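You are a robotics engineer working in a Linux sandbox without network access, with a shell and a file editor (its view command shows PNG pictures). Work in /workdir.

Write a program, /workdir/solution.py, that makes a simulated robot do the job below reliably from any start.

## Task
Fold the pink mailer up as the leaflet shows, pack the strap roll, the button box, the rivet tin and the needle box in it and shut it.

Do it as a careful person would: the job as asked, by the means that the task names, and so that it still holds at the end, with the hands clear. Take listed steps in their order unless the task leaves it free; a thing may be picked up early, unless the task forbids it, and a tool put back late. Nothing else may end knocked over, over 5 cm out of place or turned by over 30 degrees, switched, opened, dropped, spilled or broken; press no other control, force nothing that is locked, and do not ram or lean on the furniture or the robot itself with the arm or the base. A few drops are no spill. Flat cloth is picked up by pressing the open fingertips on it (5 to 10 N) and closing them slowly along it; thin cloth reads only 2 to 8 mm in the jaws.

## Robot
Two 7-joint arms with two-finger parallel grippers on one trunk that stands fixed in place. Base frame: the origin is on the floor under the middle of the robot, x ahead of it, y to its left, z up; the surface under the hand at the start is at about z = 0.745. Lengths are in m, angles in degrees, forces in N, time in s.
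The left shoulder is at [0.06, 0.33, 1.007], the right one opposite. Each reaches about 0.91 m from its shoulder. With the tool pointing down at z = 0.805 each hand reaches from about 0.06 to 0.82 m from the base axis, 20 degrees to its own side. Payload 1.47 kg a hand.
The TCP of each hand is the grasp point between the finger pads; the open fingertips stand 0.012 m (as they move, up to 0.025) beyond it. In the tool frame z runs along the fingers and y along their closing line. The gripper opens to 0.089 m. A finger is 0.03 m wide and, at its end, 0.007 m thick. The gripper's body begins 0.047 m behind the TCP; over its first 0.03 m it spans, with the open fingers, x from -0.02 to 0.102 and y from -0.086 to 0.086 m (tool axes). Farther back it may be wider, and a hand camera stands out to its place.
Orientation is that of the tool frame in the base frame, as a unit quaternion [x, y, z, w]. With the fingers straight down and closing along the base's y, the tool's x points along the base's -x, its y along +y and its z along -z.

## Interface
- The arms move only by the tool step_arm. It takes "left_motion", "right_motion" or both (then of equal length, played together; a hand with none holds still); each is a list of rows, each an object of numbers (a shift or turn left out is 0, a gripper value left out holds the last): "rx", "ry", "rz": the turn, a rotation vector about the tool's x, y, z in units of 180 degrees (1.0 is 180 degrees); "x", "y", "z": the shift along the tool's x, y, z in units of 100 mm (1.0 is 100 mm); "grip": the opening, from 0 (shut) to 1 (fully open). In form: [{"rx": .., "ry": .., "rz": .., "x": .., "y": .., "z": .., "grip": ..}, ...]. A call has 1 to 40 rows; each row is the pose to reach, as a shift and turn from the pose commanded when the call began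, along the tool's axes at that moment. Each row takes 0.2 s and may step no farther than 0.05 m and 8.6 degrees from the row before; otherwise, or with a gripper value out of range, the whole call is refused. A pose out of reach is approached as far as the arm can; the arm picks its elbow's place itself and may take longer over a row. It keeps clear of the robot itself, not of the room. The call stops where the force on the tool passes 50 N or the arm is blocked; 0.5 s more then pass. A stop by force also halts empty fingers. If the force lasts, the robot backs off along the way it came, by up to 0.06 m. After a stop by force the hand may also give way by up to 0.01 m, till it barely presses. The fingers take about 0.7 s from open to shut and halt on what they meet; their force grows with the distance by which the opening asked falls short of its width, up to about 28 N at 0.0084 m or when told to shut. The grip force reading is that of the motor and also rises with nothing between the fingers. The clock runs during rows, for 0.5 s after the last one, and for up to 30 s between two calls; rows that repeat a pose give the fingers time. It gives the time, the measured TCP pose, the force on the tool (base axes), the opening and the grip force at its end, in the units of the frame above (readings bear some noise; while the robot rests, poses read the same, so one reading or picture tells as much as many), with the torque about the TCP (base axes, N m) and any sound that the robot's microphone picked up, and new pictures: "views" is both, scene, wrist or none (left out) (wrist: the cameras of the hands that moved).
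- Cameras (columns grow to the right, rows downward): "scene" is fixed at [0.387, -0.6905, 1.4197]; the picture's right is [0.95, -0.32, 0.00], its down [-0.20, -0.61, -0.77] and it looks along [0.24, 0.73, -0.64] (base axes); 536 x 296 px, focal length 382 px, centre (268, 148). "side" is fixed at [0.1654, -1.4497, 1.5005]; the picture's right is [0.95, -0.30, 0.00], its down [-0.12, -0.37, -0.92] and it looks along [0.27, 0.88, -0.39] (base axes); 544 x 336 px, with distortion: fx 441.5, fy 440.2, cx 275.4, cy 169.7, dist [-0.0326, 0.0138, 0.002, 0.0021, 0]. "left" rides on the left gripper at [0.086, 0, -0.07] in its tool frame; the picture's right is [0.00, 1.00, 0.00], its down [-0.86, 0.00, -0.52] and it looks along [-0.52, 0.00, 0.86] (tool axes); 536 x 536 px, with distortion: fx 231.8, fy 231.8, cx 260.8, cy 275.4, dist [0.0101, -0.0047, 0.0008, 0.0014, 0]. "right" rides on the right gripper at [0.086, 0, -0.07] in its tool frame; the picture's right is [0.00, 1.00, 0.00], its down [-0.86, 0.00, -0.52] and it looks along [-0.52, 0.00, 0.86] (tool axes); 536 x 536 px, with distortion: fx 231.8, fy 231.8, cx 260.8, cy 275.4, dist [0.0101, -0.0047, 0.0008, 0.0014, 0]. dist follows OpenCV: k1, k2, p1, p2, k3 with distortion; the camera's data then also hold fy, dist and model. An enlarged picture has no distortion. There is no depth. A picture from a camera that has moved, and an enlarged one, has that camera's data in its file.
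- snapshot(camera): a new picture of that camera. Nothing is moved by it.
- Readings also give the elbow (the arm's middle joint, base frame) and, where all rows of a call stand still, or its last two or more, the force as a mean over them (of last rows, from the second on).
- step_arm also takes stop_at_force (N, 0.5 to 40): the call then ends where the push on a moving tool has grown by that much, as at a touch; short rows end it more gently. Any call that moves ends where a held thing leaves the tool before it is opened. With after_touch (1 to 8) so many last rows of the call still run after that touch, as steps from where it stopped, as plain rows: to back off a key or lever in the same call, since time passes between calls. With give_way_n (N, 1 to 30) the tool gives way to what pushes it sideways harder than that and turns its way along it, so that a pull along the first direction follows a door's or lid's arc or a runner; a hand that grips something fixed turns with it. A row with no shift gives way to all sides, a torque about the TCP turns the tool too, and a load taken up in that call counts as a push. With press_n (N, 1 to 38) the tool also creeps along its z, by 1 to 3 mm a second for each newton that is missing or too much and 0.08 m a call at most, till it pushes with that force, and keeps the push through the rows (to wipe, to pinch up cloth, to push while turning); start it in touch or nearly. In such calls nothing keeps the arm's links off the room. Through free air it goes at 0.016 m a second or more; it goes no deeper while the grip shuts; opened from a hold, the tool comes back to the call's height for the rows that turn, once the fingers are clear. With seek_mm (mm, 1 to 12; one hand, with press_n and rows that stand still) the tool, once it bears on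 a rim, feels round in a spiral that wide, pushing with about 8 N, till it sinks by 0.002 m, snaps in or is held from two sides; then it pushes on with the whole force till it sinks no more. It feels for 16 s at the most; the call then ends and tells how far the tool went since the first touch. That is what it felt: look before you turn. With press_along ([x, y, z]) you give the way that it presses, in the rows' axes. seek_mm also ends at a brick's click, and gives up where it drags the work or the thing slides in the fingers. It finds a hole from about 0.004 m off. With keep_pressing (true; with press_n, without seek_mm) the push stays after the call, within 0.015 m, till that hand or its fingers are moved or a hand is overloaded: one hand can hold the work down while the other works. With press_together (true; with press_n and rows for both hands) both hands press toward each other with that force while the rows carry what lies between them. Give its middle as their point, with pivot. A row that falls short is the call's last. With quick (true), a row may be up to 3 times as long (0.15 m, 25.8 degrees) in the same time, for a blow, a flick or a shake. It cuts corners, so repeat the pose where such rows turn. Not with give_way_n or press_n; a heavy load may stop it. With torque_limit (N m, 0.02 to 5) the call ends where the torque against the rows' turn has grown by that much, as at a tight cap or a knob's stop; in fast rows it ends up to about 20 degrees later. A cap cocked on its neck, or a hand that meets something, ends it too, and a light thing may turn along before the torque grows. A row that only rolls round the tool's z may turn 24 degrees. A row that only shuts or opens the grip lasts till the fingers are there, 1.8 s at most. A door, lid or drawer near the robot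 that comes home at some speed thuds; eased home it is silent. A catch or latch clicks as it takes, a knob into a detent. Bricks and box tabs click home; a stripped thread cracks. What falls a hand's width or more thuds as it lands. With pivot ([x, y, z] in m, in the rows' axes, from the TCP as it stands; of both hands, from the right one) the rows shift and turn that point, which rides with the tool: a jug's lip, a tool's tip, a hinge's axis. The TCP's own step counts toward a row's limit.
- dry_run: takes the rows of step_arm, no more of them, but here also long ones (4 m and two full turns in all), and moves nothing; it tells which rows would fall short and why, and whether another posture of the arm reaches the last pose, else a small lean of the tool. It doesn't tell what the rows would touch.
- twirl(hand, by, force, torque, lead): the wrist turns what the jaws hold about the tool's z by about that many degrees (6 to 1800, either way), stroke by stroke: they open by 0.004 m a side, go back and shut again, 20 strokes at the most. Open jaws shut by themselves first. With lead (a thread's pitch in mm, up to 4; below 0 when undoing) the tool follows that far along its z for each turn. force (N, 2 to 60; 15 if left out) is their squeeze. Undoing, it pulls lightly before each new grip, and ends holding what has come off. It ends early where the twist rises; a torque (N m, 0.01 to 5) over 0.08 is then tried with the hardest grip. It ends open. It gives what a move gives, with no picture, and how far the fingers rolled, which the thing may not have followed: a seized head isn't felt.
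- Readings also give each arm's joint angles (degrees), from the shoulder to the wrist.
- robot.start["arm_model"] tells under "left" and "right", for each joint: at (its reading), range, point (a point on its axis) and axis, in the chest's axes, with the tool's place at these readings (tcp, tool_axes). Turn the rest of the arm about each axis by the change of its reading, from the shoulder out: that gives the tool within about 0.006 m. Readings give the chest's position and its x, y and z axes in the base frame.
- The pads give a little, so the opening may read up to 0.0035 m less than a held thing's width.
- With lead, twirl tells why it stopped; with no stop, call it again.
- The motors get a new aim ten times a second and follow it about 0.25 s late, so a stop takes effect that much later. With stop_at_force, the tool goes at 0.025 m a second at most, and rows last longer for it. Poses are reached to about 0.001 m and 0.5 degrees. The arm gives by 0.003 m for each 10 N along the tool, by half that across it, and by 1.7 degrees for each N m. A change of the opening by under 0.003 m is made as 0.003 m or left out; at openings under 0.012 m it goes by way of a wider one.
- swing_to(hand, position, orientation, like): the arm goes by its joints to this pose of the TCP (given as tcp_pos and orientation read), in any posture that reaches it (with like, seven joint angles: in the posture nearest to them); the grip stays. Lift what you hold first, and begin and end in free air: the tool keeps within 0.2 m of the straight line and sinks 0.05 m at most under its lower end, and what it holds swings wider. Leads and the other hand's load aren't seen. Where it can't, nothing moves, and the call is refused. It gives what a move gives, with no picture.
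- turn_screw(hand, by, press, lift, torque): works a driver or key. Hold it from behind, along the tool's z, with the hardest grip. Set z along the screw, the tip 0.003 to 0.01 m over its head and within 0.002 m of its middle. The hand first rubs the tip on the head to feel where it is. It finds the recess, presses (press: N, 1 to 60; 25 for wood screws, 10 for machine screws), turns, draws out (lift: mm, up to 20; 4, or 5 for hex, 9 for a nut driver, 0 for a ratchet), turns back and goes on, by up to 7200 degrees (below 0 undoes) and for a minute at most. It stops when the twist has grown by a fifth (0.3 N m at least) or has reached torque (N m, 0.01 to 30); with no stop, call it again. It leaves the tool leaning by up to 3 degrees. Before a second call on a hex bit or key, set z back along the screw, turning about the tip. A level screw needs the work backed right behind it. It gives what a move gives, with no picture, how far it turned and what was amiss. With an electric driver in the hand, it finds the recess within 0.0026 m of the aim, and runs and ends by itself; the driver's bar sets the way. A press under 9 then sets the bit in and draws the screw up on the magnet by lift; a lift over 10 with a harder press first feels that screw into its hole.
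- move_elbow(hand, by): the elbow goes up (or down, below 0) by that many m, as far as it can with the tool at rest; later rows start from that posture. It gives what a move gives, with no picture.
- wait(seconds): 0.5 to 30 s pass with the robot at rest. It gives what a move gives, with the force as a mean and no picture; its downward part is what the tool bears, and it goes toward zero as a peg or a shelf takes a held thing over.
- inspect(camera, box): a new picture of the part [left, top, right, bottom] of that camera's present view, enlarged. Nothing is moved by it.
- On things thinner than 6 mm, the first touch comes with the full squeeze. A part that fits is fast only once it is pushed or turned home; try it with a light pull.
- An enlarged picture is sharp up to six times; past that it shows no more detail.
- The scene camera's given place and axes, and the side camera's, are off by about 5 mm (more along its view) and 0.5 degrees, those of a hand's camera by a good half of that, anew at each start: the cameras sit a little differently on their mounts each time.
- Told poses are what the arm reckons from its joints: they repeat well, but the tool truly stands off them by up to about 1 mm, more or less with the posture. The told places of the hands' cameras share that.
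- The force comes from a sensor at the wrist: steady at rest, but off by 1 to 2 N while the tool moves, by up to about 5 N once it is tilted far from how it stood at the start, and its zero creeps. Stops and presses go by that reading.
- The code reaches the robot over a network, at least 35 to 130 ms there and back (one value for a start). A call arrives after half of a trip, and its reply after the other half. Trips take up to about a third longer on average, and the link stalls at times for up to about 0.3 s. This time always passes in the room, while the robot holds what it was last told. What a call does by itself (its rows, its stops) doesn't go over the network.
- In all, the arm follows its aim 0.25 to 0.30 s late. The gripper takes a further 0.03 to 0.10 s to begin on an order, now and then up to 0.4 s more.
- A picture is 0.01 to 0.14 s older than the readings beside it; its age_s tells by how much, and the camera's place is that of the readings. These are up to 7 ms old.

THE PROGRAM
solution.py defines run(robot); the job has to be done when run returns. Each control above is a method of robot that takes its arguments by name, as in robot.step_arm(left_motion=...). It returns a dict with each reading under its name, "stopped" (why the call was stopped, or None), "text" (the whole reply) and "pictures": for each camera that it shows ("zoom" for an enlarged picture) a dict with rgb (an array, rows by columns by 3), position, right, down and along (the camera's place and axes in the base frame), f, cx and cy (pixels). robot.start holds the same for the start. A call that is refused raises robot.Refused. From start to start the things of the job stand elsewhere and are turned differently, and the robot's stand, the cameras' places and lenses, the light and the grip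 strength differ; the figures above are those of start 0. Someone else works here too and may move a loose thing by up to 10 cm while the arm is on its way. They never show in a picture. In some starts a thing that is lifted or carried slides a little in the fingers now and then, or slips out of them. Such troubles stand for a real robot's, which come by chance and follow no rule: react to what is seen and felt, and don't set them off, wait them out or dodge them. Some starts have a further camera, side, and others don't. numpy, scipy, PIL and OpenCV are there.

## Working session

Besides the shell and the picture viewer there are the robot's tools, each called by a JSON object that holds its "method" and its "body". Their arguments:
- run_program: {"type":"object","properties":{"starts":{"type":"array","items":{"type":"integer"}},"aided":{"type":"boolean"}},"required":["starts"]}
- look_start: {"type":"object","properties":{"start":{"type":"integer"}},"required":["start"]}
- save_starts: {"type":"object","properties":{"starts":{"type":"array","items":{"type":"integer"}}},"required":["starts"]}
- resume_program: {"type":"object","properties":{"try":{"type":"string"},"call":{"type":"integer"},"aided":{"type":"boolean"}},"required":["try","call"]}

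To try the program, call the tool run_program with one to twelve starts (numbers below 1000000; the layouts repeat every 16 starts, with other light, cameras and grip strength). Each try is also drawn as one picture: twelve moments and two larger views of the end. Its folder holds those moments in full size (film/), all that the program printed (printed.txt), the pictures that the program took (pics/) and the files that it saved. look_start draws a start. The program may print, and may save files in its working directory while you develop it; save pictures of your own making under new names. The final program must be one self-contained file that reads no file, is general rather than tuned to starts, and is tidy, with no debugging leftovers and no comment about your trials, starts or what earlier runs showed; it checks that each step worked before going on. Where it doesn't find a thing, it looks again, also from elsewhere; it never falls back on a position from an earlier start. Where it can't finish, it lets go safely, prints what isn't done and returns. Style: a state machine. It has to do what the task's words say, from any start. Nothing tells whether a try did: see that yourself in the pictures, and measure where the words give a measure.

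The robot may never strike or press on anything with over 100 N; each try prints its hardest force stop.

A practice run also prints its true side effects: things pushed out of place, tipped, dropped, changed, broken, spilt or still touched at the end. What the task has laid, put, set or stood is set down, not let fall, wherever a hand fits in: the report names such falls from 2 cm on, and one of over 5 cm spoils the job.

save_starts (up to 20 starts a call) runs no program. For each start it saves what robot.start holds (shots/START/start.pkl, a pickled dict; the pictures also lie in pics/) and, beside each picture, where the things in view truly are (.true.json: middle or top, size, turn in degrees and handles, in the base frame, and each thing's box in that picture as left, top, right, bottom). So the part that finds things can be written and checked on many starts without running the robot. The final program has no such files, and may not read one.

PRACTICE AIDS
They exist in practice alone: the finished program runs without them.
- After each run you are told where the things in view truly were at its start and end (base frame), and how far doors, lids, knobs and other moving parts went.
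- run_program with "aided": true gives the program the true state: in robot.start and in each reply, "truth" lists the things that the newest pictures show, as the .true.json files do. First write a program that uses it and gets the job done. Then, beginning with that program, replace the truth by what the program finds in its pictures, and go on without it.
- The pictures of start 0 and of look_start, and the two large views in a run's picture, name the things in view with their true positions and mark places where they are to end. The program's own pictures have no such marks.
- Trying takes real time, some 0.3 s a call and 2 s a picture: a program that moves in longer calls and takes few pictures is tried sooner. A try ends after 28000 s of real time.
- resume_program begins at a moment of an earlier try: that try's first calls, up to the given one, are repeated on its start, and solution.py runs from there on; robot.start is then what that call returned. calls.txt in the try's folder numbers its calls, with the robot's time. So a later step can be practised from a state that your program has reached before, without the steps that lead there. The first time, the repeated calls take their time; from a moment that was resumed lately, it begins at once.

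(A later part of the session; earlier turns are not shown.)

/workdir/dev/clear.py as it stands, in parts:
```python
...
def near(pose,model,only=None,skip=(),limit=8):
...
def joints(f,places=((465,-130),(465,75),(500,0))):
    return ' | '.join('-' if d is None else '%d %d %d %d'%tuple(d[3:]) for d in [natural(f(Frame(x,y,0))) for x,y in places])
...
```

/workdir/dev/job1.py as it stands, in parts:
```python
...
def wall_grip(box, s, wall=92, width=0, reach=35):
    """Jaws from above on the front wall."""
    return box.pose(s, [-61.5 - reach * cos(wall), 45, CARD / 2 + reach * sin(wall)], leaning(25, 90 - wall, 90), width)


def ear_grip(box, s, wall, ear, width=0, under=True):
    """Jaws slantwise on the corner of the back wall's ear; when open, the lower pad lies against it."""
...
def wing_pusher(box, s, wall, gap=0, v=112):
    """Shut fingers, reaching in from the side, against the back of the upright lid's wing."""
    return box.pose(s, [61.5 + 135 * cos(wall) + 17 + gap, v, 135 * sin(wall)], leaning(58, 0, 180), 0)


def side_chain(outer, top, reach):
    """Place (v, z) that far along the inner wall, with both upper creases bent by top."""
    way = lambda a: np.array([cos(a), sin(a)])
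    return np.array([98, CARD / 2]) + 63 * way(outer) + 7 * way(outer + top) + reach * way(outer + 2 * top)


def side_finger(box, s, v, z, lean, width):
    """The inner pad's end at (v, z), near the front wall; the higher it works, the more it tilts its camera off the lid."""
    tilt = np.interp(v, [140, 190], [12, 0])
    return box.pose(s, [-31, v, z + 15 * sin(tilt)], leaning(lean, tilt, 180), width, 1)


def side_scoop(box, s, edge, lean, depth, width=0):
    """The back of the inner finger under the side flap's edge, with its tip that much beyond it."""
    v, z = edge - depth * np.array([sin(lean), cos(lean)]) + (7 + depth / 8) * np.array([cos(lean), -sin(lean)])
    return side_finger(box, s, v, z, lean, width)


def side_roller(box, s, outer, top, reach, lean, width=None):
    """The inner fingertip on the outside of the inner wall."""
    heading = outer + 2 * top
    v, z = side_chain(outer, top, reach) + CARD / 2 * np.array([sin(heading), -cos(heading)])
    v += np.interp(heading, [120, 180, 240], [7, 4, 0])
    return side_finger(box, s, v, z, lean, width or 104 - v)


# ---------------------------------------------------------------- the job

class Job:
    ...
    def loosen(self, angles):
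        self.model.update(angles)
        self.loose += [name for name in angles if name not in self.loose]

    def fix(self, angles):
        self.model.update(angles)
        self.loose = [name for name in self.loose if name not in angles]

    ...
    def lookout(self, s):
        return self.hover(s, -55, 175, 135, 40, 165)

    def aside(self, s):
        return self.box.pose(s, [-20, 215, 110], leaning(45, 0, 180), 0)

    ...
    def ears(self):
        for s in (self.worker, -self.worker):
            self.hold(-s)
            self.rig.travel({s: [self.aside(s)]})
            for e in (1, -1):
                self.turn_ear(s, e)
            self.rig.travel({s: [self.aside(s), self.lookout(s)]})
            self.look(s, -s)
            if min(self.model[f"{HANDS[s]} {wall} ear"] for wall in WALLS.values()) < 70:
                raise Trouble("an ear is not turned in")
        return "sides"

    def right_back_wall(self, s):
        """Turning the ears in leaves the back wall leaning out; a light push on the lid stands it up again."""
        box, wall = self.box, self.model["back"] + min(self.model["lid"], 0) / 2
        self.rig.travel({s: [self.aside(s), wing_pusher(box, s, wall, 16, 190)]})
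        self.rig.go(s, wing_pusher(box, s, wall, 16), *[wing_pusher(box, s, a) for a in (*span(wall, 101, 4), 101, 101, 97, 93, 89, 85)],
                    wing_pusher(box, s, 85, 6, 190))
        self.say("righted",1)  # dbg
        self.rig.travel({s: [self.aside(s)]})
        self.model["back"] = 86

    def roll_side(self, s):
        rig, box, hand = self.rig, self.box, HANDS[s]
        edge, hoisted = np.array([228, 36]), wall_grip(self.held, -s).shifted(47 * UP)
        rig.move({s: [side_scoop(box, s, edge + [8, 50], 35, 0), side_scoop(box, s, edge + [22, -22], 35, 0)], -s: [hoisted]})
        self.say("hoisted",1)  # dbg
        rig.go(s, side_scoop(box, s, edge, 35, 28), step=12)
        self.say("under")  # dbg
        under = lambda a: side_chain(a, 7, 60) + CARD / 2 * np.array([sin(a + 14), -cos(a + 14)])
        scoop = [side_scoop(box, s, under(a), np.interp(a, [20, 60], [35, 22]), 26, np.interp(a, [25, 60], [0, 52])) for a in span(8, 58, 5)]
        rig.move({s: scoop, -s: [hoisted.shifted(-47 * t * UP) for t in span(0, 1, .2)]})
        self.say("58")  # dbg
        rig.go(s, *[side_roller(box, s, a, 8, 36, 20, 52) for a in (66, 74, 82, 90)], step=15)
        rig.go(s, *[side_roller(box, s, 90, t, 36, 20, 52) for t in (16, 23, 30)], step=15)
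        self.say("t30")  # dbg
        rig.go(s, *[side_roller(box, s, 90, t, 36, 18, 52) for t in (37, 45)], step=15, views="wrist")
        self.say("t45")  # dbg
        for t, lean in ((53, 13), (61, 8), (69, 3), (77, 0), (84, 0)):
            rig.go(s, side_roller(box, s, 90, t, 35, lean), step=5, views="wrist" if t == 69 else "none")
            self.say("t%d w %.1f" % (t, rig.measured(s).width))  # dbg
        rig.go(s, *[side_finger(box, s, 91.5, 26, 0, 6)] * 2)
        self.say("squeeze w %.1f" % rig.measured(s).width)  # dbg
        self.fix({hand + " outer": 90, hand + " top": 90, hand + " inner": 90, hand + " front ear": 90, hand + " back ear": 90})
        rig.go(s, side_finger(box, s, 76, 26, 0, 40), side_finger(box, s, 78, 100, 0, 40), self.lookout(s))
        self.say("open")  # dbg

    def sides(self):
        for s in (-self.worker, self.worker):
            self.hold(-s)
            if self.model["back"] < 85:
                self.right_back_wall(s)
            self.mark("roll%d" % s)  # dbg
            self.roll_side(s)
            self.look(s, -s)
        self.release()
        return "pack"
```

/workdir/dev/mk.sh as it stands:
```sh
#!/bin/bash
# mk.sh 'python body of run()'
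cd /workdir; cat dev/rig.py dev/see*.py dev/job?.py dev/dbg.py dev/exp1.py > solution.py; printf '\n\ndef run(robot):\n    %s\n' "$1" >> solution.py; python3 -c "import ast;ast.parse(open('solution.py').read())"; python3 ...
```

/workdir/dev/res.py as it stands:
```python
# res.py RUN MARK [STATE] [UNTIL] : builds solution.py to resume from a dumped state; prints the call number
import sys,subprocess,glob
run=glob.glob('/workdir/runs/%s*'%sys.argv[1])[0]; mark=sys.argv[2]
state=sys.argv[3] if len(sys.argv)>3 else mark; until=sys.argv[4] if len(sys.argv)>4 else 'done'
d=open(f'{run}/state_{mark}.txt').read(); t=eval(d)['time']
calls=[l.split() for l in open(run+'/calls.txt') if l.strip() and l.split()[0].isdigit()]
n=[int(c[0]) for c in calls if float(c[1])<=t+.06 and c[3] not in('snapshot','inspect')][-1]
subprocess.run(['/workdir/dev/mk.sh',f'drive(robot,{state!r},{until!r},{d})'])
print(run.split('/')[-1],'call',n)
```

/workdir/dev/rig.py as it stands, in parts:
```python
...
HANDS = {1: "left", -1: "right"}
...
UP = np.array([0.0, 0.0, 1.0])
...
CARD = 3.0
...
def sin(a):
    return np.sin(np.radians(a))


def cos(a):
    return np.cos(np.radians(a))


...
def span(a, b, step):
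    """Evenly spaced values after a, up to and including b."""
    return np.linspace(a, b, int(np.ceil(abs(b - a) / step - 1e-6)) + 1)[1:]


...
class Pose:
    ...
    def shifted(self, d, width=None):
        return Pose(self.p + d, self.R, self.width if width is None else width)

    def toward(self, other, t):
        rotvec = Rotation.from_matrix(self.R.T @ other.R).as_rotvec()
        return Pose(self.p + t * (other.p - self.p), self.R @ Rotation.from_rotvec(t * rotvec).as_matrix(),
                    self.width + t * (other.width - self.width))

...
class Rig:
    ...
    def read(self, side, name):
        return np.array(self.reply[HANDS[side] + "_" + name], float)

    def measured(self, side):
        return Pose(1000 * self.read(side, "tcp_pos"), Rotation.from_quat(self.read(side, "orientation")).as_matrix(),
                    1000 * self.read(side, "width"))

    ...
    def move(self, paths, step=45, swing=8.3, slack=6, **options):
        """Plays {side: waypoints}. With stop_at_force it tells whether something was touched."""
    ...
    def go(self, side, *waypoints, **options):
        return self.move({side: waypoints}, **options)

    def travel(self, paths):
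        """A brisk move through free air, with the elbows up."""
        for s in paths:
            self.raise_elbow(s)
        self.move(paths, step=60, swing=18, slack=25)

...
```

View /workdir/runs/045_start4/film.png

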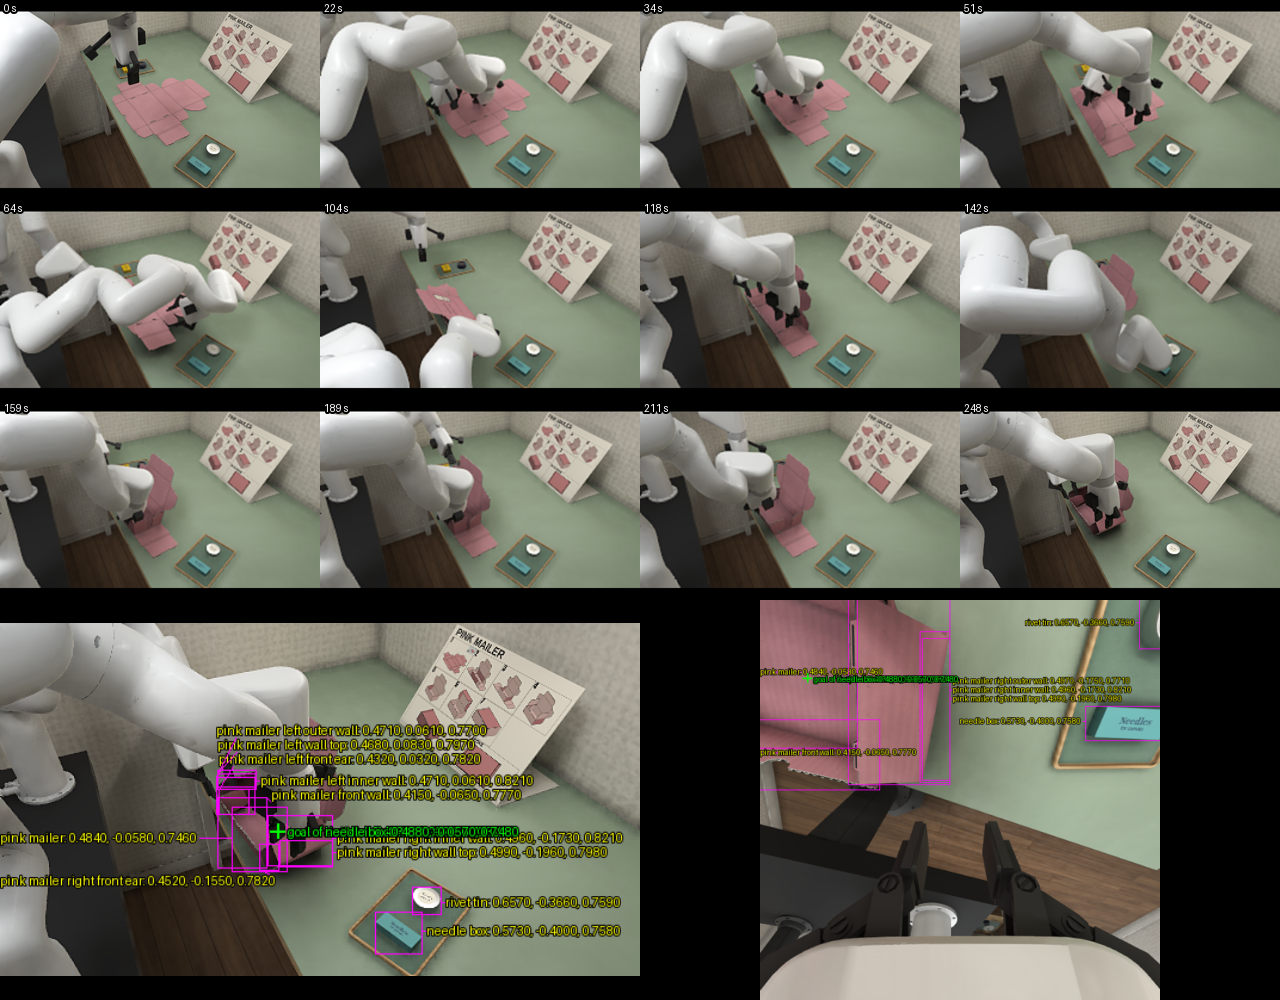

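```bash
cd /workdir; cat runs/041*/printed.txt | cut -c1-200; cat runs/041*/calls.txt | tail -22; python3 - <<'E'
import sys; sys.path.insert(0,'/workdir/dev')
from clear import *
for w,e in((147,-22),(155,-25),(160,-28),(168,-35)):
    m=dict(M,front=76,back=w); m['left back ear']=e
    print(w,e,near(ear_grip(B,1,w,e,3),m,skip=['left back ear']), joints(lambda b:ear_grip(b,1,w,e,3)))
E
```

```text
74 over [  88.4  -75.2 -117.2  148.2  -65.2   10.2 -122.5] | b=146 f=75 rbe=-23 | 443 -78 747 y-1 t0 | L 0.2 0.0 0.2 R 2.6 -1.3 15.1 
75 over [  92.5  -69.4 -122.4  149.1  -75.4   -1.  -120.1] | b=148 f=75 rbe=-27 ro=2 | 438 -76 750 y0 t2 | L 0.0 0.1 0.3 R 2.5 -3.6 22.0 
106 held | b=148 f=75 rbe=-25 ro=2 | 432 -75 750 y2 t2 | L 0.0 0.1 0.2 R 0.0 2.6 18.9 
110 off | b=89 rbe=2 | 434 -83 747 y5 t0 | L 0.1 0.1 0.2 R -0.2 0.5 1.3 
121 10 | b=89 rbe=2 | 434 -83 747 y5 t0 | L 0.1 0.1 0.3 R -0.4 0.5 1.3 
141 30 | b=89 rbe=2 | 434 -83 747 y5 t0 | L 0.0 0.0 0.4 R -0.3 0.4 1.0 
42 68.1 s move_elbow
43 69.4 s step_arm
44 72.9 s step_arm
45 73.9 s step_arm
46 73.9 s snapshot
47 74.0 s snapshot
48 75.0 s step_arm
49 75.0 s snapshot
50 75.0 s snapshot
51 105.6 s wait
52 105.7 s snapshot
53 105.7 s snapshot
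54 109.0 s step_arm
55 110.0 s step_arm
56 110.2 s snapshot
57 110.2 s snapshot
58 120.8 s wait
59 120.8 s snapshot
60 120.9 s snapshot
61 141.4 s wait
62 141.5 s snapshot
63 141.5 s snapshot
147 -22 [] 130 120 37 137 | 139 90 51 137 | 132 99 46 140
155 -25 ['knuckle/table 24'] 132 128 37 122 | 142 97 50 124 | 134 107 45 126
160 -28 ['knuckle/table 24'] 132 133 35 113 | 143 101 49 116 | 136 111 44 118
168 -35 [] 132 143 31 98 | 146 109 45 103 | 137 119 39 104
```

```bash
cd /workdir; python3 - <<'E'
p='dev/job1.py'; s=open(p).read()
a=s.index('    def roll_side(self, s):'); b=s.index('    def sides(self):')
s=s[:a]+'''    def raise_side(self, s):
        """The holder tips the box up so that a finger gets under the side flap and stands it up."""
        rig, box = self.rig, self.box
        edge, hoisted = np.array([228, 36]), wall_grip(self.held, -s).shifted(47 * UP)
        rig.move({s: [side_scoop(box, s, edge + [8, 50], 35, 0), side_scoop(box, s, edge + [22, -22], 35, 0)], -s: [hoisted]})
        rig.go(s, side_scoop(box, s, edge, 35, 28), step=12)
        self.say("under",1)  # dbg
        under = lambda a: side_chain(a, 7, 60) + CARD / 2 * np.array([sin(a + 14), -cos(a + 14)])
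        scoop = [side_scoop(box, s, under(a), np.interp(a, [20, 60], [35, 22]), 26, np.interp(a, [25, 60], [0, 52])) for a in span(8, 58, 5)]
        rig.move({s: scoop, -s: [hoisted.shifted(-47 * t * UP) for t in span(0, 1, .2)]})
        rig.go(s, *[side_roller(box, s, a, 8, 36, 20, 52) for a in (66, 74, 82, 90, 90, 90, 90, 80, 70, 60, 50)], side_clear(box, s))
        self.say("raised")  # dbg
        self.loosen({HANDS[s] + " outer": 48})

    def roll_side(self, s):
        rig, box, hand = self.rig, self.box, HANDS[s]
        rig.travel({s: [side_clear(box, s)]})
        rig.go(s, *[side_roller(box, s, a, 8, 36, 20, 52) for a in (42, 50, 58, 66, 74, 82, 90)], step=15)
        rig.go(s, *[side_roller(box, s, 90, t, 36, 20, 52) for t in (16, 23, 30)], step=15)
        self.say("t30")  # dbg
        rig.go(s, *[side_roller(box, s, 90, t, 36, 18, 52) for t in (37, 45)], step=15, views="both")
        self.say("t45")  # dbg
        for t, lean in ((53, 13), (61, 8), (69, 3), (77, 0), (84, 0)):
            rig.go(s, side_roller(box, s, 90, t, 35, lean), step=5, views="both" if t == 69 else "none")
            self.say("t%d w %.1f" % (t, rig.measured(s).width))  # dbg
        rig.go(s, *[side_finger(box, s, 91.5, 26, 0, 6)] * 2, views="both")
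        self.say("squeeze w %.1f" % rig.measured(s).width)  # dbg
        self.fix({hand + " outer": 90, hand + " top": 90, hand + " inner": 90, hand + " front ear": 90, hand + " back ear": 90})
        rig.go(s, side_finger(box, s, 76, 26, 0, 40), side_finger(box, s, 78, 100, 0, 40), self.lookout(s))
        self.say("open")  # dbg

'''+s[b:]
s=s.replace('''            if self.model["back"] < 85:
                self.right_back_wall(s)
''','''            self.raise_side(s)
            self.right_back_wall(s)
''')
s=s.replace('''# ---------------------------------------------------------------- the job
''','''def side_clear(box, s):
    """Just outside the half-raised side flap."""
    return side_finger(box, s, 215, 95, 25, 52)


# ---------------------------------------------------------------- the job
''').replace("\n\n\n\ndef side_clear","\n\n\ndef side_clear")
s=s.replace('''        self.rig.travel({s: [self.aside(s), wing_pusher(box, s, wall, 16, 190)]})''','''        self.rig.travel({s: [wing_pusher(box, s, 90, -70, 215), wing_pusher(box, s, wall, 16, 190)]})''')
s=s.replace('''        self.rig.travel({s: [self.aside(s)]})
        self.model["back"] = 86''','''        self.rig.travel({s: [wing_pusher(box, s, 90, -70, 215)]})
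        self.model["back"] = 86''')
s=s.replace('''box, wall = self.box, self.model["back"] + min(self.model["lid"], 0) / 2''','''box, wall = self.box, min(self.model["back"], 72) - 2''')
s=s.replace("135 * cos(wall) + 17 + gap, v, 135 * sin(wall)","142 * cos(wall) + 17 + gap, v, 142 * sin(wall)")
open(p,'w').write(s)
E
python3 - <<'E'
import sys; sys.path.insert(0,'/workdir/dev')
from clear import *
m=dict(M,front=92,back=85); m.update({f'{h} {w} ear':88 for h in('left','right') for w in('front','back')})
for o,t in((45,3),(55,8)):
    m.update({'left outer':o,'left top':t,'left inner':t})
    print(near(side_clear(B,1),m,limit=15),near(wing_pusher(B,1,90,-70,215),m,limit=15),near(wing_pusher(B,1,101),m,skip=['wing'],limit=15))
    a,b=side_clear(B,1),wing_pusher(B,1,90,-70,215)
    print([near(a.toward(b,t),m,limit=15) for t in(.3,.6)], near(side_roller(B,1,42,8,36,20,52),m), near(side_clear(B,1).toward(side_roller(B,1,42,8,36,20,52),.5),m))
E
python3 dev/res.py 044 sides sides pack
```

```text
[] [] []
[[], []] ['f+/left inner -1'] ['f+/left inner 4']
[] [] []
[[], []] [] []
044_start4 call 91
```

{"method": "resume_program", "body": {"try": "044_start4", "call": 91, "aided": true}}

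```text
start 4: the program ran to its end; ended at 211 s after 22 calls; force stops 1, the hardest at 52 N; side effects: order box front is still touched; order box left roll is still touched; order box left inner is still touched; picture: runs/046_start4/film.png
truly, at the start (base frame, m): pink mailer middle [0.556, -0.031, 0.746], turned -85.0 degrees; strap roll middle [0.663, 0.293, 0.76], turned -91.0 degrees; pink mailer inside top [0.56, -0.03, 0.748], turned -85.0 degrees; button box middle [0.573, 0.298, 0.759], turned -96.0 degrees; rivet tin middle [0.657, -0.366, 0.759], turned -65.0 degrees; needle box middle [0.573, -0.4, 0.758], turned -71.0 degrees; pink mailer right front ear middle [0.475, -0.161, 0.746], turned to -0.0 degrees (shut 90.0, open 0.0); pink mailer right wall top middle [0.57, -0.195, 0.746], turned to 0.0 degrees (shut 90.0, open 0.0); pink mailer right outer wall middle [0.567, -0.16, 0.746], turned to 0.0 degrees (shut 90.0, open 0.0); pink mailer right inner wall middle [0.573, -0.229, 0.746], turned to 0.0 degrees (shut 90.0, open 0.0); pink mailer front wall middle [0.463, -0.039, 0.746], turned to 0.0 degrees (shut 90.0, open 0.0); pink mailer right back ear middle [0.658, -0.145, 0.746], turned to 0.0 degrees (shut 90.0, open 0.0); notions tray middle [0.615, -0.383, 0.75], turned -68.0 degrees; pink mailer left front ear middle [0.453, 0.083, 0.746], turned to -0.0 degrees (shut 90.0, open 0.0); pink mailer back wall middle [0.648, -0.023, 0.746], turned to -0.0 degrees (shut 90.0, open 0.0)
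truly, at the end (base frame, m): pink mailer middle [0.485, -0.06, 0.747], turned -85.0 degrees; strap roll middle [0.663, 0.293, 0.76], turned -91.0 degrees; pink mailer inside top [0.489, -0.059, 0.748], turned -85.0 degrees; button box middle [0.573, 0.298, 0.759], turned -96.0 degrees; rivet tin middle [0.657, -0.366, 0.759], turned -65.0 degrees; needle box middle [0.573, -0.4, 0.758], turned -71.0 degrees; pink mailer left inner wall middle [0.476, 0.037, 0.847], turned to -0.3 degrees (shut 90.0, open 0.0); pink mailer left wall top middle [0.476, 0.038, 0.813], turned to 0.9 degrees (shut 90.0, open 0.0); pink mailer right front ear middle [0.461, -0.156, 0.776], turned to 92.9 degrees (shut 90.0, open 0.0); pink mailer front wall middle [0.425, -0.065, 0.778], turned to 91.5 degrees (shut 90.0, open 0.0); pink mailer left front ear middle [0.443, 0.032, 0.776], turned to 90.4 degrees (shut 90.0, open 0.0); pink mailer left outer wall middle [0.476, 0.038, 0.778], turned to 90.3 degrees (shut 90.0, open 0.0); pink mailer left back ear middle [0.515, 0.039, 0.78], turned to 90.0 degrees (shut 90.0, open 0.0); pink mailer right back ear middle [0.534, -0.155, 0.78], turned to 80.1 degrees (shut 90.0, open 0.0); pink mailer right outer wall middle [0.498, -0.189, 0.747], turned to 0.1 degrees (shut 90.0, open 0.0); pink mailer left lid wing middle [0.552, 0.058, 0.869], turned to 1.5 degrees (shut 90.0, open 0.0)
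truly, parts that move: pink mailer right front ear turns from 90 (shut) to 0 (open) degrees: -0 at the start, -0 to 92.9 on the way, 92.9 at the end; pink mailer right wall top turns from 90 (shut) to 0 (open) degrees: 0 at the start, 0 to 0.5 on the way, 0.5 at the end; pink mailer right outer wall turns from 90 (shut) to 0 (open) degrees: 0 at the start, 0 to 0.4 on the way, 0.1 at the end; pink mailer right inner wall turns from 90 (shut) to 0 (open) degrees: 0 at the start, 0 to 0.3 on the way, 0.3 at the end; pink mailer front wall turns from 90 (shut) to 0 (open) degrees: 0 at the start, 0 to 91.8 on the way, 91.5 at the end; pink mailer right back ear turns from 90 (shut) to 0 (open) degrees: 0 at the start, 0 to 80.1 on the way, 80.1 at the end; pink mailer left front ear turns from 90 (shut) to 0 (open) degrees: -0 at the start, -0 to 94.3 on the way, 90.4 at the end; pink mailer back wall turns from 90 (shut) to 0 (open) degrees: -0 at the start, -0 to 85.2 on the way, 84.5 at the end
== sides 179.8
181 SEEN 484.3 -56.5 y5.6 b=71 f=93 lbe=84 lfe=91 l=-4 rbe=77 rfe=93 mis 0.00 | b=68 f=92 lfe=90 rbe=80 rfe=93 | 484 -58 747 y6 t0 | L -0.2 0.4 0.0 R -0.5 0.7 3.0 
184 under | f=70 lbe=84 lfe=90 lo=3 rbe=80 rfe=93 Z lbe=42 li=30 rbe=40 | 480 -59 770 y6 t22 | L -0.6 1.1 -0.1 R 0.5 -1.0 -0.9 
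190 raised | b=69 f=92 lfe=90 lo=42 rbe=80 rfe=93 | 484 -58 747 y6 t0 | L -0.6 0.4 0.4 R 0.0 0.4 2.5 
198 righted | b=85 f=92 lfe=90 rbe=80 rfe=93 Z b=32 li=66 rbe=32 | 484 -58 747 y6 t0 | L -0.6 0.4 -0.2 R -0.3 0.2 2.6 
205 t30 | f=92 lbe=86 lfe=90 li=2 lo=73 lt=2 rbe=80 rfe=93 | 484 -58 747 y6 t0 | L -0.2 1.0 0.3 R 0.6 0.3 1.8 
206 t45 | f=92 lbe=87 lfe=90 lo=79 rbe=80 rfe=93 | 485 -59 746 y6 t0 | L -6.4 3.9 17.9 R 0.5 -1.0 2.0 
207 t53 w 42.9 | f=92 lbe=90 lfe=90 li=-8 lo=90 lt=-6 rbe=80 rfe=93 | 485 -59 746 y5 t0 | L -4.7 4.4 21.8 R 0.3 -1.9 2.1 
208 t61 w 40.0 | f=92 lbe=91 lfe=93 li=-7 lo=90 lt=-2 rbe=80 rfe=93 | 485 -59 746 y5 t0 | L -6.0 5.1 33.2 R 0.9 -2.4 1.6 
209 t69 w 36.1 | f=92 lbe=91 lfe=94 li=-4 lo=90 rbe=80 rfe=93 | 485 -59 746 y5 t0 | L -4.7 4.0 42.3 R 1.7 -2.4 0.7 
   SHORT stopped in row 2 (left hand): the force on the tool passed its limit at 52 N (the readings are from after the stop); the commanded pose is now the measured one [array([-93., -16., 134., 130.,   5.,  30.,  43.]), array([   6.,    8.,   16.,  140.,   43.,   34., -110.])] [array([-1.4,  1.3,  3.5]), array([ 0.1, -1.9, -0.1])]
TROUBLE a hand ran into something
210  | f=92 lbe=90 lfe=92 lo=90 rbe=80 rfe=93 | 485 -60 747 y5 t0 | L -1.4 1.3 3.5 R 0.1 -1.9 -0.1
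```

```bash
cd /workdir; python3 - <<'E'
p='dev/job1.py'; s=open(p).read()
a=s.index('def side_clear'); b=s.index('# ---------------------------------------------------------------- the job')
s=s[:a]+'''def side_lifter(box, s, outer):
    """The scoop under the edge of a side flap that stands at this angle."""
    edge = side_chain(outer, 7, 60) + CARD / 2 * np.array([sin(outer + 14), -cos(outer + 14)])
    return side_scoop(box, s, edge, np.interp(outer, [20, 60], [35, 22]), 26, np.interp(outer, [25, 60], [0, 52]))


def side_rise(box, s, start):
    return [side_lifter(box, s, a) for a in span(start, 58, 5)] + [side_roller(box, s, a, 8, 36, 20, 52) for a in (62, 66, 70, 74, 78, 82, 86, 90)]


'''+s[b:]
a=s.index('        under = lambda a'); b=s.index('        self.say("raised")')
s=s[:a]+'''        rise = side_rise(box, s, 8)
        rig.move({s: rise + rise[-1:] * 4 + rise[:2:-2] + [side_lifter(box, s, 20)], -s: [hoisted.shifted(-47 * t * UP) for t in span(0, 1, .2)]})
'''+s[b:]
s=s.replace('''        rig.travel({s: [side_clear(box, s)]})
        rig.go(s, *[side_roller(box, s, a, 8, 36, 20, 52) for a in (42, 50, 58, 66, 74, 82, 90)], step=15)
''','''        rig.travel({s: [side_scoop(box, s, [225, 110], 35, 0), side_lifter(box, s, 20)]})
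        rig.go(s, *side_rise(box, s, 20))
''')
s=s.replace('''self.rig.travel({s: [wing_pusher(box, s, 90, -70, 215), wing_pusher(box, s, wall, 16, 190)]})''','''self.rig.travel({s: [side_scoop(box, s, [225, 110], 35, 0), wing_pusher(box, s, wall, 16, 190)]})''')
s=s.replace('''        self.rig.travel({s: [wing_pusher(box, s, 90, -70, 215)]})
''','')
open(p,'w').write(s)
E
python3 dev/res.py 044 sides sides pack
```

```text
044_start4 call 91
```

{"method": "resume_program", "body": {"try": "044_start4", "call": 91, "aided": true}}

```text
start 4: the program ran to its end; ended at 264 s after 50 calls; force stops 0; side effects: none; picture: runs/047_start4/film.png
truly, at the start (base frame, m): pink mailer middle [0.556, -0.031, 0.746], turned -85.0 degrees; strap roll middle [0.663, 0.293, 0.76], turned -91.0 degrees; pink mailer inside top [0.56, -0.03, 0.748], turned -85.0 degrees; button box middle [0.573, 0.298, 0.759], turned -96.0 degrees; rivet tin middle [0.657, -0.366, 0.759], turned -65.0 degrees; needle box middle [0.573, -0.4, 0.758], turned -71.0 degrees; pink mailer right front ear middle [0.475, -0.161, 0.746], turned to -0.0 degrees (shut 90.0, open 0.0); pink mailer right wall top middle [0.57, -0.195, 0.746], turned to 0.0 degrees (shut 90.0, open 0.0); pink mailer right outer wall middle [0.567, -0.16, 0.746], turned to 0.0 degrees (shut 90.0, open 0.0); pink mailer right inner wall middle [0.573, -0.229, 0.746], turned to 0.0 degrees (shut 90.0, open 0.0); pink mailer front wall middle [0.463, -0.039, 0.746], turned to 0.0 degrees (shut 90.0, open 0.0); pink mailer right back ear middle [0.658, -0.145, 0.746], turned to 0.0 degrees (shut 90.0, open 0.0); notions tray middle [0.615, -0.383, 0.75], turned -68.0 degrees; pink mailer left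 front ear middle [0.453, 0.083, 0.746], turned to -0.0 degrees (shut 90.0, open 0.0); pink mailer back wall middle [0.648, -0.023, 0.746], turned to -0.0 degrees (shut 90.0, open 0.0)
truly, at the end (base frame, m): pink mailer middle [0.483, -0.058, 0.746], turned -84.0 degrees; strap roll middle [0.663, 0.293, 0.76], turned -91.0 degrees; pink mailer inside top [0.487, -0.058, 0.748], turned -84.0 degrees; button box middle [0.573, 0.298, 0.759], turned -96.0 degrees; rivet tin middle [0.657, -0.366, 0.759], turned -65.0 degrees; needle box middle [0.573, -0.4, 0.758], turned -71.0 degrees; pink mailer left front ear middle [0.431, 0.032, 0.782], turned to 89.5 degrees (shut 90.0, open 0.0); pink mailer front wall middle [0.414, -0.065, 0.777], turned to 76.0 degrees (shut 90.0, open 0.0); pink mailer left inner wall middle [0.471, 0.055, 0.819], turned to 55.7 degrees (shut 90.0, open 0.0); pink mailer right inner wall middle [0.494, -0.169, 0.818], turned to 56.0 degrees (shut 90.0, open 0.0); pink mailer right wall top middle [0.497, -0.196, 0.799], turned to 41.9 degrees (shut 90.0, open 0.0); pink mailer right front ear middle [0.45, -0.157, 0.782], turned to 89.5 degrees (shut 90.0, open 0.0); pink mailer left outer wall middle [0.47, 0.06, 0.771], turned to 49.7 degrees (shut 90.0, open 0.0); pink mailer right lid wing middle [0.569, -0.16, 0.87], turned to 4.1 degrees (shut 90.0, open 0.0); pink mailer right outer wall middle [0.495, -0.176, 0.771], turned to 50.3 degrees (shut 90.0, open 0.0); pink mailer left back ear middle [0.511, 0.043, 0.78], turned to 83.8 degrees (shut 90.0, open 0.0)
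truly, parts that move: pink mailer right front ear turns from 90 (shut) to 0 (open) degrees: -0 at the start, -0 to 92.9 on the way, 89.5 at the end; pink mailer right wall top turns from 90 (shut) to 0 (open) degrees: 0 at the start, 0 to 75.7 on the way, 41.9 at the end; pink mailer right outer wall turns from 90 (shut) to 0 (open) degrees: 0 at the start, 0 to 90.5 on the way, 50.3 at the end; pink mailer right inner wall turns from 90 (shut) to 0 (open) degrees: 0 at the start, 0 to 109.6 on the way, 56 at the end; pink mailer front wall turns from 90 (shut) to 0 (open) degrees: 0 at the start, 0 to 92.1 on the way, 76 at the end; pink mailer right back ear turns from 90 (shut) to 0 (open) degrees: 0 at the start, 0 to 91.9 on the way, 89.9 at the end; pink mailer left front ear turns from 90 (shut) to 0 (open) degrees: -0 at the start, -0 to 90.2 on the way, 89.5 at the end; pink mailer back wall turns from 90 (shut) to 0 (open) degrees: -0 at the start, -0 to 85.2 on the way, 82.7 at the end
 2.5 2.7 
216 open | b=83 f=92 lfe=90 li=56 lt=40 rbe=80 rfe=93 | 484 -58 746 y6 t0 | L -0.5 0.1 0.3 R -0.6 -0.4 4.3 
216 SEEN 481.0 -33.0 y5.6 b=83 f=92 l=-39 rbe=63 rfe=93 mis 0.03 | b=83 f=92 lfe=90 li=56 lt=40 rbe=80 rfe=93 | 484 -58 747 y6 t0 | L -0.5 0.1 0.3 R -0.6 -0.4 4.3 
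222 SEEN 483.2 -60.2 y6.1 b=84 f=76 l=-24 rbe=81 rfe=106 mis 0.01 | f=76 lbe=84 lfe=90 li=56 lo=51 lt=40 rbe=80 rfe=93 | 485 -58 746 y6 t0 | L 0.0 0.3 0.1 R -0.3 0.2 -0.4 
226 pinch 2.9 | b=81 f=76 lbe=84 lfe=90 li=56 lo=50 lt=40 rbe=80 rfe=93 | 482 -59 746 y6 t0 | L -1.9 1.2 6.6 R -0.3 0.0 -0.6 
227 SEEN 480.7 -60.8 y6.0 b=80 f=92 l=0 rbe=81 rfe=94 mis 0.00 | b=80 f=92 lbe=84 lfe=90 li=56 lo=50 lt=40 rbe=80 rfe=93 | 482 -58 747 y6 t0 | L -1.9 2.9 7.7 R -0.2 0.2 -0.6 
231 under | f=71 lbe=84 lfe=90 li=56 lo=50 lt=40 rfe=93 ro=3 rt=2 Z lbe=40 li=90 ri=30 | 478 -58 769 y6 t21 | L -0.5 1.8 0.4 R 0.3 -1.3 -0.5 
237 raised | f=92 lbe=84 lfe=90 li=56 lo=50 lt=40 rfe=93 ro=43 | 482 -58 747 y6 t0 | L -0.2 0.7 5.6 R -0.5 -0.4 -0.6 
243 righted | b=85 f=92 lbe=84 lfe=90 li=56 lo=50 lt=40 rfe=93 rw=4 Z b=32 lbe=32 li=72 ri=68 | 482 -58 747 y6 t0 | L 0.4 -0.1 6.5 R 0.1 0.3 -0.1 
251 t30 | f=92 lfe=90 li=56 lo=50 lt=40 rbe=91 rfe=93 ri=14 ro=90 rt=37 | 482 -58 747 y6 t0 | L -0.9 1.2 5.9 R 1.6 -1.1 1.6 
252 t45 | f=92 lfe=90 li=56 lo=50 lt=40 rbe=92 rfe=93 ri=29 ro=90 rt=55 | 482 -58 746 y6 t0 | L -0.4 0.8 5.6 R 0.5 -1.1 2.1 
253 t53 w 42.9 | f=92 lfe=90 li=56 lo=50 lt=40 rbe=90 rfe=93 ri=31 ro=89 rt=71 | 482 -58 746 y6 t0 | L -1.2 1.6 5.9 R -0.5 -1.1 2.9 
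254 t61 w 40.0 | f=91 lfe=90 li=56 lo=50 lt=40 rbe=91 rfe=93 ri=45 ro=89 rt=74 | 482 -58 746 y6 t0 | L -1.5 1.7 6.0 R 0.2 0.0 2.8 
256 t69 w 36.3 | f=91 lfe=90 li=56 lo=50 lt=40 rbe=91 rfe=93 ri=62 ro=89 rt=74 | 482 -58 746 y6 t0 | L -1.5 1.3 5.6 R -0.3 1.4 2.4 
257 t77 w 29.7 | f=91 lfe=90 li=56 lo=50 lt=40 rbe=89 rfe=93 ri=75 ro=88 rt=76 | 482 -59 746 y6 t0 | L -1.1 0.3 5.3 R -0.7 1.7 1.9 
258 t84 w 22.0 | f=91 lfe=90 li=56 lo=50 lt=40 rbe=89 rfe=90 ri=88 ro=89 rt=76 | 482 -59 746 y6 t0 | L -1.2 -0.2 5.7 R -0.3 2.6 2.2 
260 squeeze w 9.9 | f=91 lfe=90 li=56 lo=50 lt=40 rbe=90 rfe=90 ri=110 ro=90 rt=69 | 482 -59 746 y6 t0 | L 0.0 -1.6 4.1 R -4.1 -0.8 12.4 
262 open | b=83 f=92 lbe=84 lfe=90 li=56 lo=50 lt=40 ri=56 rw=4 rt=42 | 482 -58 746 y6 t0 | L -0.8 2.0 6.4 R 0.3 0.1 -0.4 
262 SEEN 485.1 -81.6 y5.5 b=86 f=92 l=-38 mis 0.05 | b=83 f=92 lbe=84 lfe=90 li=56 lo=50 rfe=90 ri=56 rw=4 rt=42 | 482 -58 747 y6 t0 | L -0.8 2.0 6.4 R 0.3 0.1 -0.4
```

```bash
cd /workdir; python3 - <<'E'
p='dev/job1.py'; s=open(p).read()
a=s.index('def side_chain'); b=s.index('def side_finger')
s=s[:a]+'''def side_chain(outer, top, inner, reach):
    """Place (v, z) on the outside of a side flap, that far along its inner wall."""
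    way = lambda a: np.array([cos(a), sin(a)])
    return [98, CARD / 2] + 63 * way(outer) + 7 * way(outer + top) + reach * way(outer + top + inner) + CARD / 2 * way(outer + top + inner - 90)


'''+s[b:]
a=s.index('def side_roller'); b=s.index('def side_rise')
s=s[:a]+'''def side_roller(box, s, outer, top, inner, reach, lean=20, width=52):
    """The inner fingertip on the outside of the inner wall: first its back corner touches, then its pad."""
    back = np.interp(outer + top + inner + lean, [165, 185], [7, 0])
    return side_finger(box, s, *side_chain(outer, top, inner, reach) + back * np.array([cos(lean), -sin(lean)]), lean, width)


def side_lifter(box, s, outer):
    """The scoop under the edge of a side flap that stands at this angle."""
    return side_scoop(box, s, side_chain(outer, 7, 7, 60), np.interp(outer, [20, 60], [35, 22]), 26, np.interp(outer, [25, 60], [0, 52]))


'''+s[b:]
s=s.replace("side_roller(box, s, a, 8, 36, 20, 52) for a in (62","side_roller(box, s, a, 8, 8, 36) for a in (62")
a=s.index("        rig.go(s, *[side_roller(box, s, 90, t, 36, 20, 52) for t in (16"); b=s.index('        self.say("squeeze w')
s=s[:a]+'''        rig.go(s, *[side_roller(box, s, 90, *a) for a in ((16, 12, 34), (28, 12, 28), (42, 12, 22), (56, 12, 18))], step=8)
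        self.say("t56")  # dbg
        rig.go(s, *[side_roller(box, s, 90, *a) for a in ((70, 14, 18), (84, 16, 18), (100, 18, 18), (104, 22, 18))], step=8)
        self.say("t104")  # dbg
        rig.go(s, *[side_roller(box, s, 90, *a) for a in ((98, 30, 24, 18, 52), (96, 40, 30, 15, 46), (95, 52, 34, 10, 38))], step=8)
        self.say("i52")  # dbg
        rig.go(s, *[side_roller(box, s, 90, *a) for a in ((94, 64, 35, 5, 29), (93, 76, 35, 0, 21))], step=5)
        self.say("i76 w %.1f" % rig.measured(s).width)  # dbg
        rig.go(s, *[side_finger(box, s, 91.5, 26, 0, 6)] * 2)
'''+s[b:]
s=s.replace('''            self.roll_side(s)
''','''            self.roll_side(s)
            break  # dbg
''')
open(p,'w').write(s)
E
python3 dev/res.py 047 roll1 sides pack; sed -i 's/^    drive(robot,.sides.,.pack.,\(.*\))$/    make(robot,\1).roll_side(1)/' solution.py; tail -c 300 solution.py
```

```text
047_start4 call 99
ose', [430.5577727410621, -117.54860848336729, 803.3073910462401], [[-0.07614589031131341, 0.9943602346155028, -0.07382091305382084], [0.9032237519514809, 0.10014863426584747, 0.41732134496737106], [0.4223608141144103, -0.03489949670250087, -0.9057556888204042]], 0.0)}, 'time': 198.7}).roll_side(1)
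```

```bash
cd /workdir; sed -n '86,112p' runs/047_start4/calls.txt; head -12 runs/047_start4/printed.txt | cut -c1-150
```

```text
86 170.2 s step_arm
87 173.6 s step_arm
88 175.2 s wait
89 177.0 s step_arm
90 178.2 s move_elbow
91 179.8 s step_arm
92 180.8 s step_arm
93 180.9 s snapshot
94 183.3 s step_arm
95 184.4 s step_arm
96 191.5 s step_arm
97 192.5 s move_elbow
98 194.3 s step_arm
99 198.7 s step_arm
100 199.9 s move_elbow
101 201.6 s step_arm
102 205.4 s step_arm
103 206.6 s step_arm
104 207.5 s step_arm
105 209.1 s step_arm
106 210.1 s step_arm
107 211.1 s step_arm
108 212.1 s step_arm
109 213.1 s step_arm
110 214.1 s step_arm
111 215.9 s step_arm
112 216.0 s snapshot
== sides 179.8
181 SEEN 484.3 -56.5 y5.6 b=71 f=93 lbe=84 lfe=91 l=-4 rbe=77 rfe=93 mis 0.00 | b=68 f=92 lfe=90 rbe=80 rfe=93 | 484 -58 747 y6 t0 | L -0.2 0.4 0.0 R 
184 under | b=68 f=70 lfe=90 lo=2 rbe=80 rfe=93 Z b=24 li=26 rbe=42 | 480 -61 770 y6 t22 | L -0.6 4.3 -0.2 R 0.0 -3.7 -0.5 
192 raised | b=70 f=92 lfe=90 lo=43 rbe=80 rfe=93 | 484 -58 747 y6 t0 | L -0.3 0.6 0.0 R -0.1 1.1 2.1 
199 righted | b=85 f=92 lfe=90 rbe=80 rfe=93 Z b=32 li=68 rbe=32 | 484 -58 747 y6 t0 | L -0.3 0.2 0.3 R -0.6 -0.7 2.8 
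207 t30 | f=92 lbe=90 lfe=90 li=14 lo=90 lt=37 rbe=80 rfe=93 | 484 -58 746 y6 t0 | L -0.8 1.0 2.9 R -0.3 0.7 3.3 
208 t45 | f=92 lbe=90 lfe=90 li=15 lo=90 lt=66 rbe=80 rfe=93 | 484 -58 746 y6 t0 | L -0.4 0.9 3.9 R 0.0 0.3 3.3 
209 t53 w 43.1 | f=92 lbe=90 lfe=90 li=33 lo=90 lt=67 rbe=80 rfe=93 | 484 -58 746 y6 t0 | L -0.8 0.3 4.0 R -0.5 0.1 3.2 
210 t61 w 40.5 | f=91 lbe=90 lfe=90 li=51 lo=90 lt=68 rbe=80 rfe=93 | 484 -58 746 y6 t0 | L -0.3 0.3 4.3 R -1.3 0.3 3.4 
211 t69 w 36.7 | f=91 lbe=90 lfe=90 li=67 lo=90 lt=69 rbe=80 rfe=93 | 484 -58 746 y6 t0 | L 0.2 -1.1 2.8 R -1.2 0.4 3.2 
212 t77 w 29.7 | f=91 lbe=89 lfe=90 li=78 lo=88 lt=74 rbe=80 rfe=93 | 484 -57 746 y6 t0 | L -0.6 -1.2 2.8 R -1.0 2.0 3.2 
213 t84 w 21.6 | f=91 lbe=89 lfe=90 li=91 lo=89 lt=75 rbe=80 rfe=93 | 484 -57 746 y6 t0 | L -0.6 -2.0 2.6 R -0.6 2.2 3.0 
```

```bash
cd /workdir; python3 dev/res.py 044 sides sides pack
```

```text
044_start4 call 91
```

{"method": "resume_program", "body": {"try": "044_start4", "call": 91, "aided": true}}

```text
start 4: the program ran to its end; ended at 216 s after 18 calls; force stops 0; side effects: none; picture: runs/048_start4/film.png
truly, at the start (base frame, m): pink mailer middle [0.556, -0.031, 0.746], turned -85.0 degrees; strap roll middle [0.663, 0.293, 0.76], turned -91.0 degrees; pink mailer inside top [0.56, -0.03, 0.748], turned -85.0 degrees; button box middle [0.573, 0.298, 0.759], turned -96.0 degrees; rivet tin middle [0.657, -0.366, 0.759], turned -65.0 degrees; needle box middle [0.573, -0.4, 0.758], turned -71.0 degrees; pink mailer right front ear middle [0.475, -0.161, 0.746], turned to -0.0 degrees (shut 90.0, open 0.0); pink mailer right wall top middle [0.57, -0.195, 0.746], turned to 0.0 degrees (shut 90.0, open 0.0); pink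 mailer right outer wall middle [0.567, -0.16, 0.746], turned to 0.0 degrees (shut 90.0, open 0.0); pink mailer right inner wall middle [0.573, -0.229, 0.746], turned to 0.0 degrees (shut 90.0, open 0.0); pink mailer front wall middle [0.463, -0.039, 0.746], turned to 0.0 degrees (shut 90.0, open 0.0); pink mailer right back ear middle [0.658, -0.145, 0.746], turned to 0.0 degrees (shut 90.0, open 0.0); notions tray middle [0.615, -0.383, 0.75], turned -68.0 degrees; pink mailer left front ear middle [0.453, 0.083, 0.746], turned to -0.0 degrees (shut 90.0, open 0.0); pink mailer back wall middle [0.648, -0.023, 0.746], turned to -0.0 degrees (shut 90.0, open 0.0)
truly, at the end (base frame, m): pink mailer middle [0.484, -0.058, 0.746], turned -84.0 degrees; strap roll middle [0.663, 0.293, 0.76], turned -91.0 degrees; pink mailer inside top [0.488, -0.057, 0.748], turned -84.0 degrees; button box middle [0.573, 0.298, 0.759], turned -96.0 degrees; rivet tin middle [0.657, -0.366, 0.759], turned -65.0 degrees; needle box middle [0.573, -0.4, 0.758], turned -71.0 degrees; pink mailer right front ear middle [0.452, -0.155, 0.782], turned to 92.9 degrees (shut 90.0, open 0.0); pink mailer front wall middle [0.416, -0.065, 0.777], turned to 76.0 degrees (shut 90.0, open 0.0); pink mailer left inner wall middle [0.473, 0.055, 0.82], turned to 56.7 degrees (shut 90.0, open 0.0); pink mailer left wall top middle [0.47, 0.08, 0.799], turned to 37.7 degrees (shut 90.0, open 0.0); pink mailer left front ear middle [0.433, 0.032, 0.782], turned to 89.5 degrees (shut 90.0, open 0.0); pink mailer left lid wing middle [0.549, 0.06, 0.869], turned to 1.5 degrees (shut 90.0, open 0.0); pink mailer left outer wall middle [0.472, 0.06, 0.771], turned to 50.5 degrees (shut 90.0, open 0.0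); pink mailer right back ear middle [0.533, -0.153, 0.78], turned to 80.1 degrees (shut 90.0, open 0.0); pink mailer lid middle [0.561, -0.05, 0.868], turned to 0.9 degrees (shut 90.0, open 0.0); pink mailer right lid wing middle [0.573, -0.16, 0.869], turned to 0.0 degrees (shut 90.0, open 0.0)
truly, parts that move: pink mailer right front ear turns from 90 (shut) to 0 (open) degrees: -0 at the start, -0 to 92.9 on the way, 92.9 at the end; pink mailer right wall top turns from 90 (shut) to 0 (open) degrees: 0 at the start, 0 to 0.5 on the way, 0.5 at the end; pink mailer right outer wall turns from 90 (shut) to 0 (open) degrees: 0 at the start, 0 to 0.4 on the way, 0.2 at the end; pink mailer right inner wall turns from 90 (shut) to 0 (open) degrees: 0 at the start, 0 to 0.3 on the way, 0.3 at the end; pink mailer front wall turns from 90 (shut) to 0 (open) degrees: 0 at the start, 0 to 91.8 on the way, 76 at the end; pink mailer right back ear turns from 90 (shut) to 0 (open) degrees: 0 at the start, 0 to 80.1 on the way, 80.1 at the end; pink mailer left front ear turns from 90 (shut) to 0 (open) degrees: -0 at the start, -0 to 90.2 on the way, 89.5 at the end; pink mailer back wall turns from 90 (shut) to 0 (open) degrees: -0 at the start, -0 to 85.1 on the way, 83 at the end
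== sides 179.8
181 SEEN 484.3 -56.5 y5.6 b=71 f=93 lbe=84 lfe=91 l=-4 rbe=77 rfe=93 mis 0.00 | b=68 f=92 lfe=90 rbe=80 rfe=93 | 484 -58 747 y6 t0 | L -0.2 0.4 0.0 R -0.5 0.7 3.0 
185 under | f=70 lbe=84 lfe=90 lo=3 lt=2 rbe=80 rfe=93 Z lbe=42 li=30 rbe=40 | 480 -59 770 y6 t22 | L -0.5 0.7 0.0 R 0.1 -0.2 -0.2 
192 raised | b=69 f=92 lfe=90 lo=43 rbe=80 rfe=93 | 484 -58 747 y6 t0 | L -0.5 0.6 0.2 R 0.0 1.1 2.3 
199 righted | b=85 f=92 lfe=90 rbe=80 rfe=93 Z b=32 li=68 rbe=32 | 484 -58 747 y6 t0 | L -0.7 0.2 0.0 R -1.1 -1.3 4.2 
207 t56 | f=92 lbe=90 lfe=90 li=13 lo=90 lt=48 rbe=80 rfe=93 | 484 -58 746 y6 t0 | L 0.1 1.2 4.2 R -0.5 -0.2 3.7 
209 t104 | f=91 lbe=90 lfe=90 li=53 lo=90 lt=67 rbe=80 rfe=93 | 484 -58 746 y6 t0 | L -0.4 0.5 7.4 R -1.3 -0.8 3.4 
210 i52 | f=91 lbe=90 lfe=90 li=79 lo=90 lt=70 rbe=80 rfe=93 | 485 -58 746 y6 t0 | L -0.6 -1.3 2.3 R -1.1 0.1 2.9 
212 i76 w 22.0 | f=91 lbe=89 lfe=90 li=99 lo=89 lt=70 rbe=80 rfe=93 | 485 -57 747 y6 t0 | L -1.1 -1.8 1.1 R -0.7 2.3 3.3 
212 squeeze w 9.2 | f=91 lbe=90 lfe=90 li=111 lo=90 lt=69 rbe=80 rfe=93 | 485 -58 746 y6 t0 | L -4.1 0.0 10.3 R -0.1 2.3 2.3 
214 open | b=83 f=92 lfe=90 li=57 lt=38 rbe=80 rfe=93 | 484 -58 747 y6 t0 | L -0.4 0.2 0.6 R 0.4 0.9 1.7
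```

```bash
cd /workdir; ls runs/047_start4/pics/*.png | xargs -n1 basename | tr '\n' ' '; python3 - <<'E'
from PIL import Image
import glob
fs=sorted(glob.glob('/workdir/runs/047_start4/pics/*_left.png'))[1:4]+sorted(glob.glob('/workdir/runs/047_start4/pics/*_right.png'))[-4:-1]
print(fs)
W=Image.new('RGB',(1500,1000))
for i,f in enumerate(fs): W.paste(Image.open(f).crop((100,130,430,460)).resize((500,500),Image.LANCZOS),(i%3*500,i//3*500))
W.save('/tmp/m.png')
E
```

```text
117_left.png 130_left.png 130_scene.png 133_left.png 133_scene.png 136_left.png 136_scene.png 138_left.png 139_right.png 143_right.png 148_right.png 159_right.png 159_scene.png 162_right.png 162_scene.png 165_right.png 165_scene.png 167_right.png 168_left.png ['/workdir/runs/047_start4/pics/130_left.png', '/workdir/runs/047_start4/pics/133_left.png', '/workdir/runs/047_start4/pics/136_left.png', '/workdir/runs/047_start4/pics/159_right.png', '/workdir/runs/047_start4/pics/162_right.png', '/workdir/runs/047_start4/pics/165_right.png']
```

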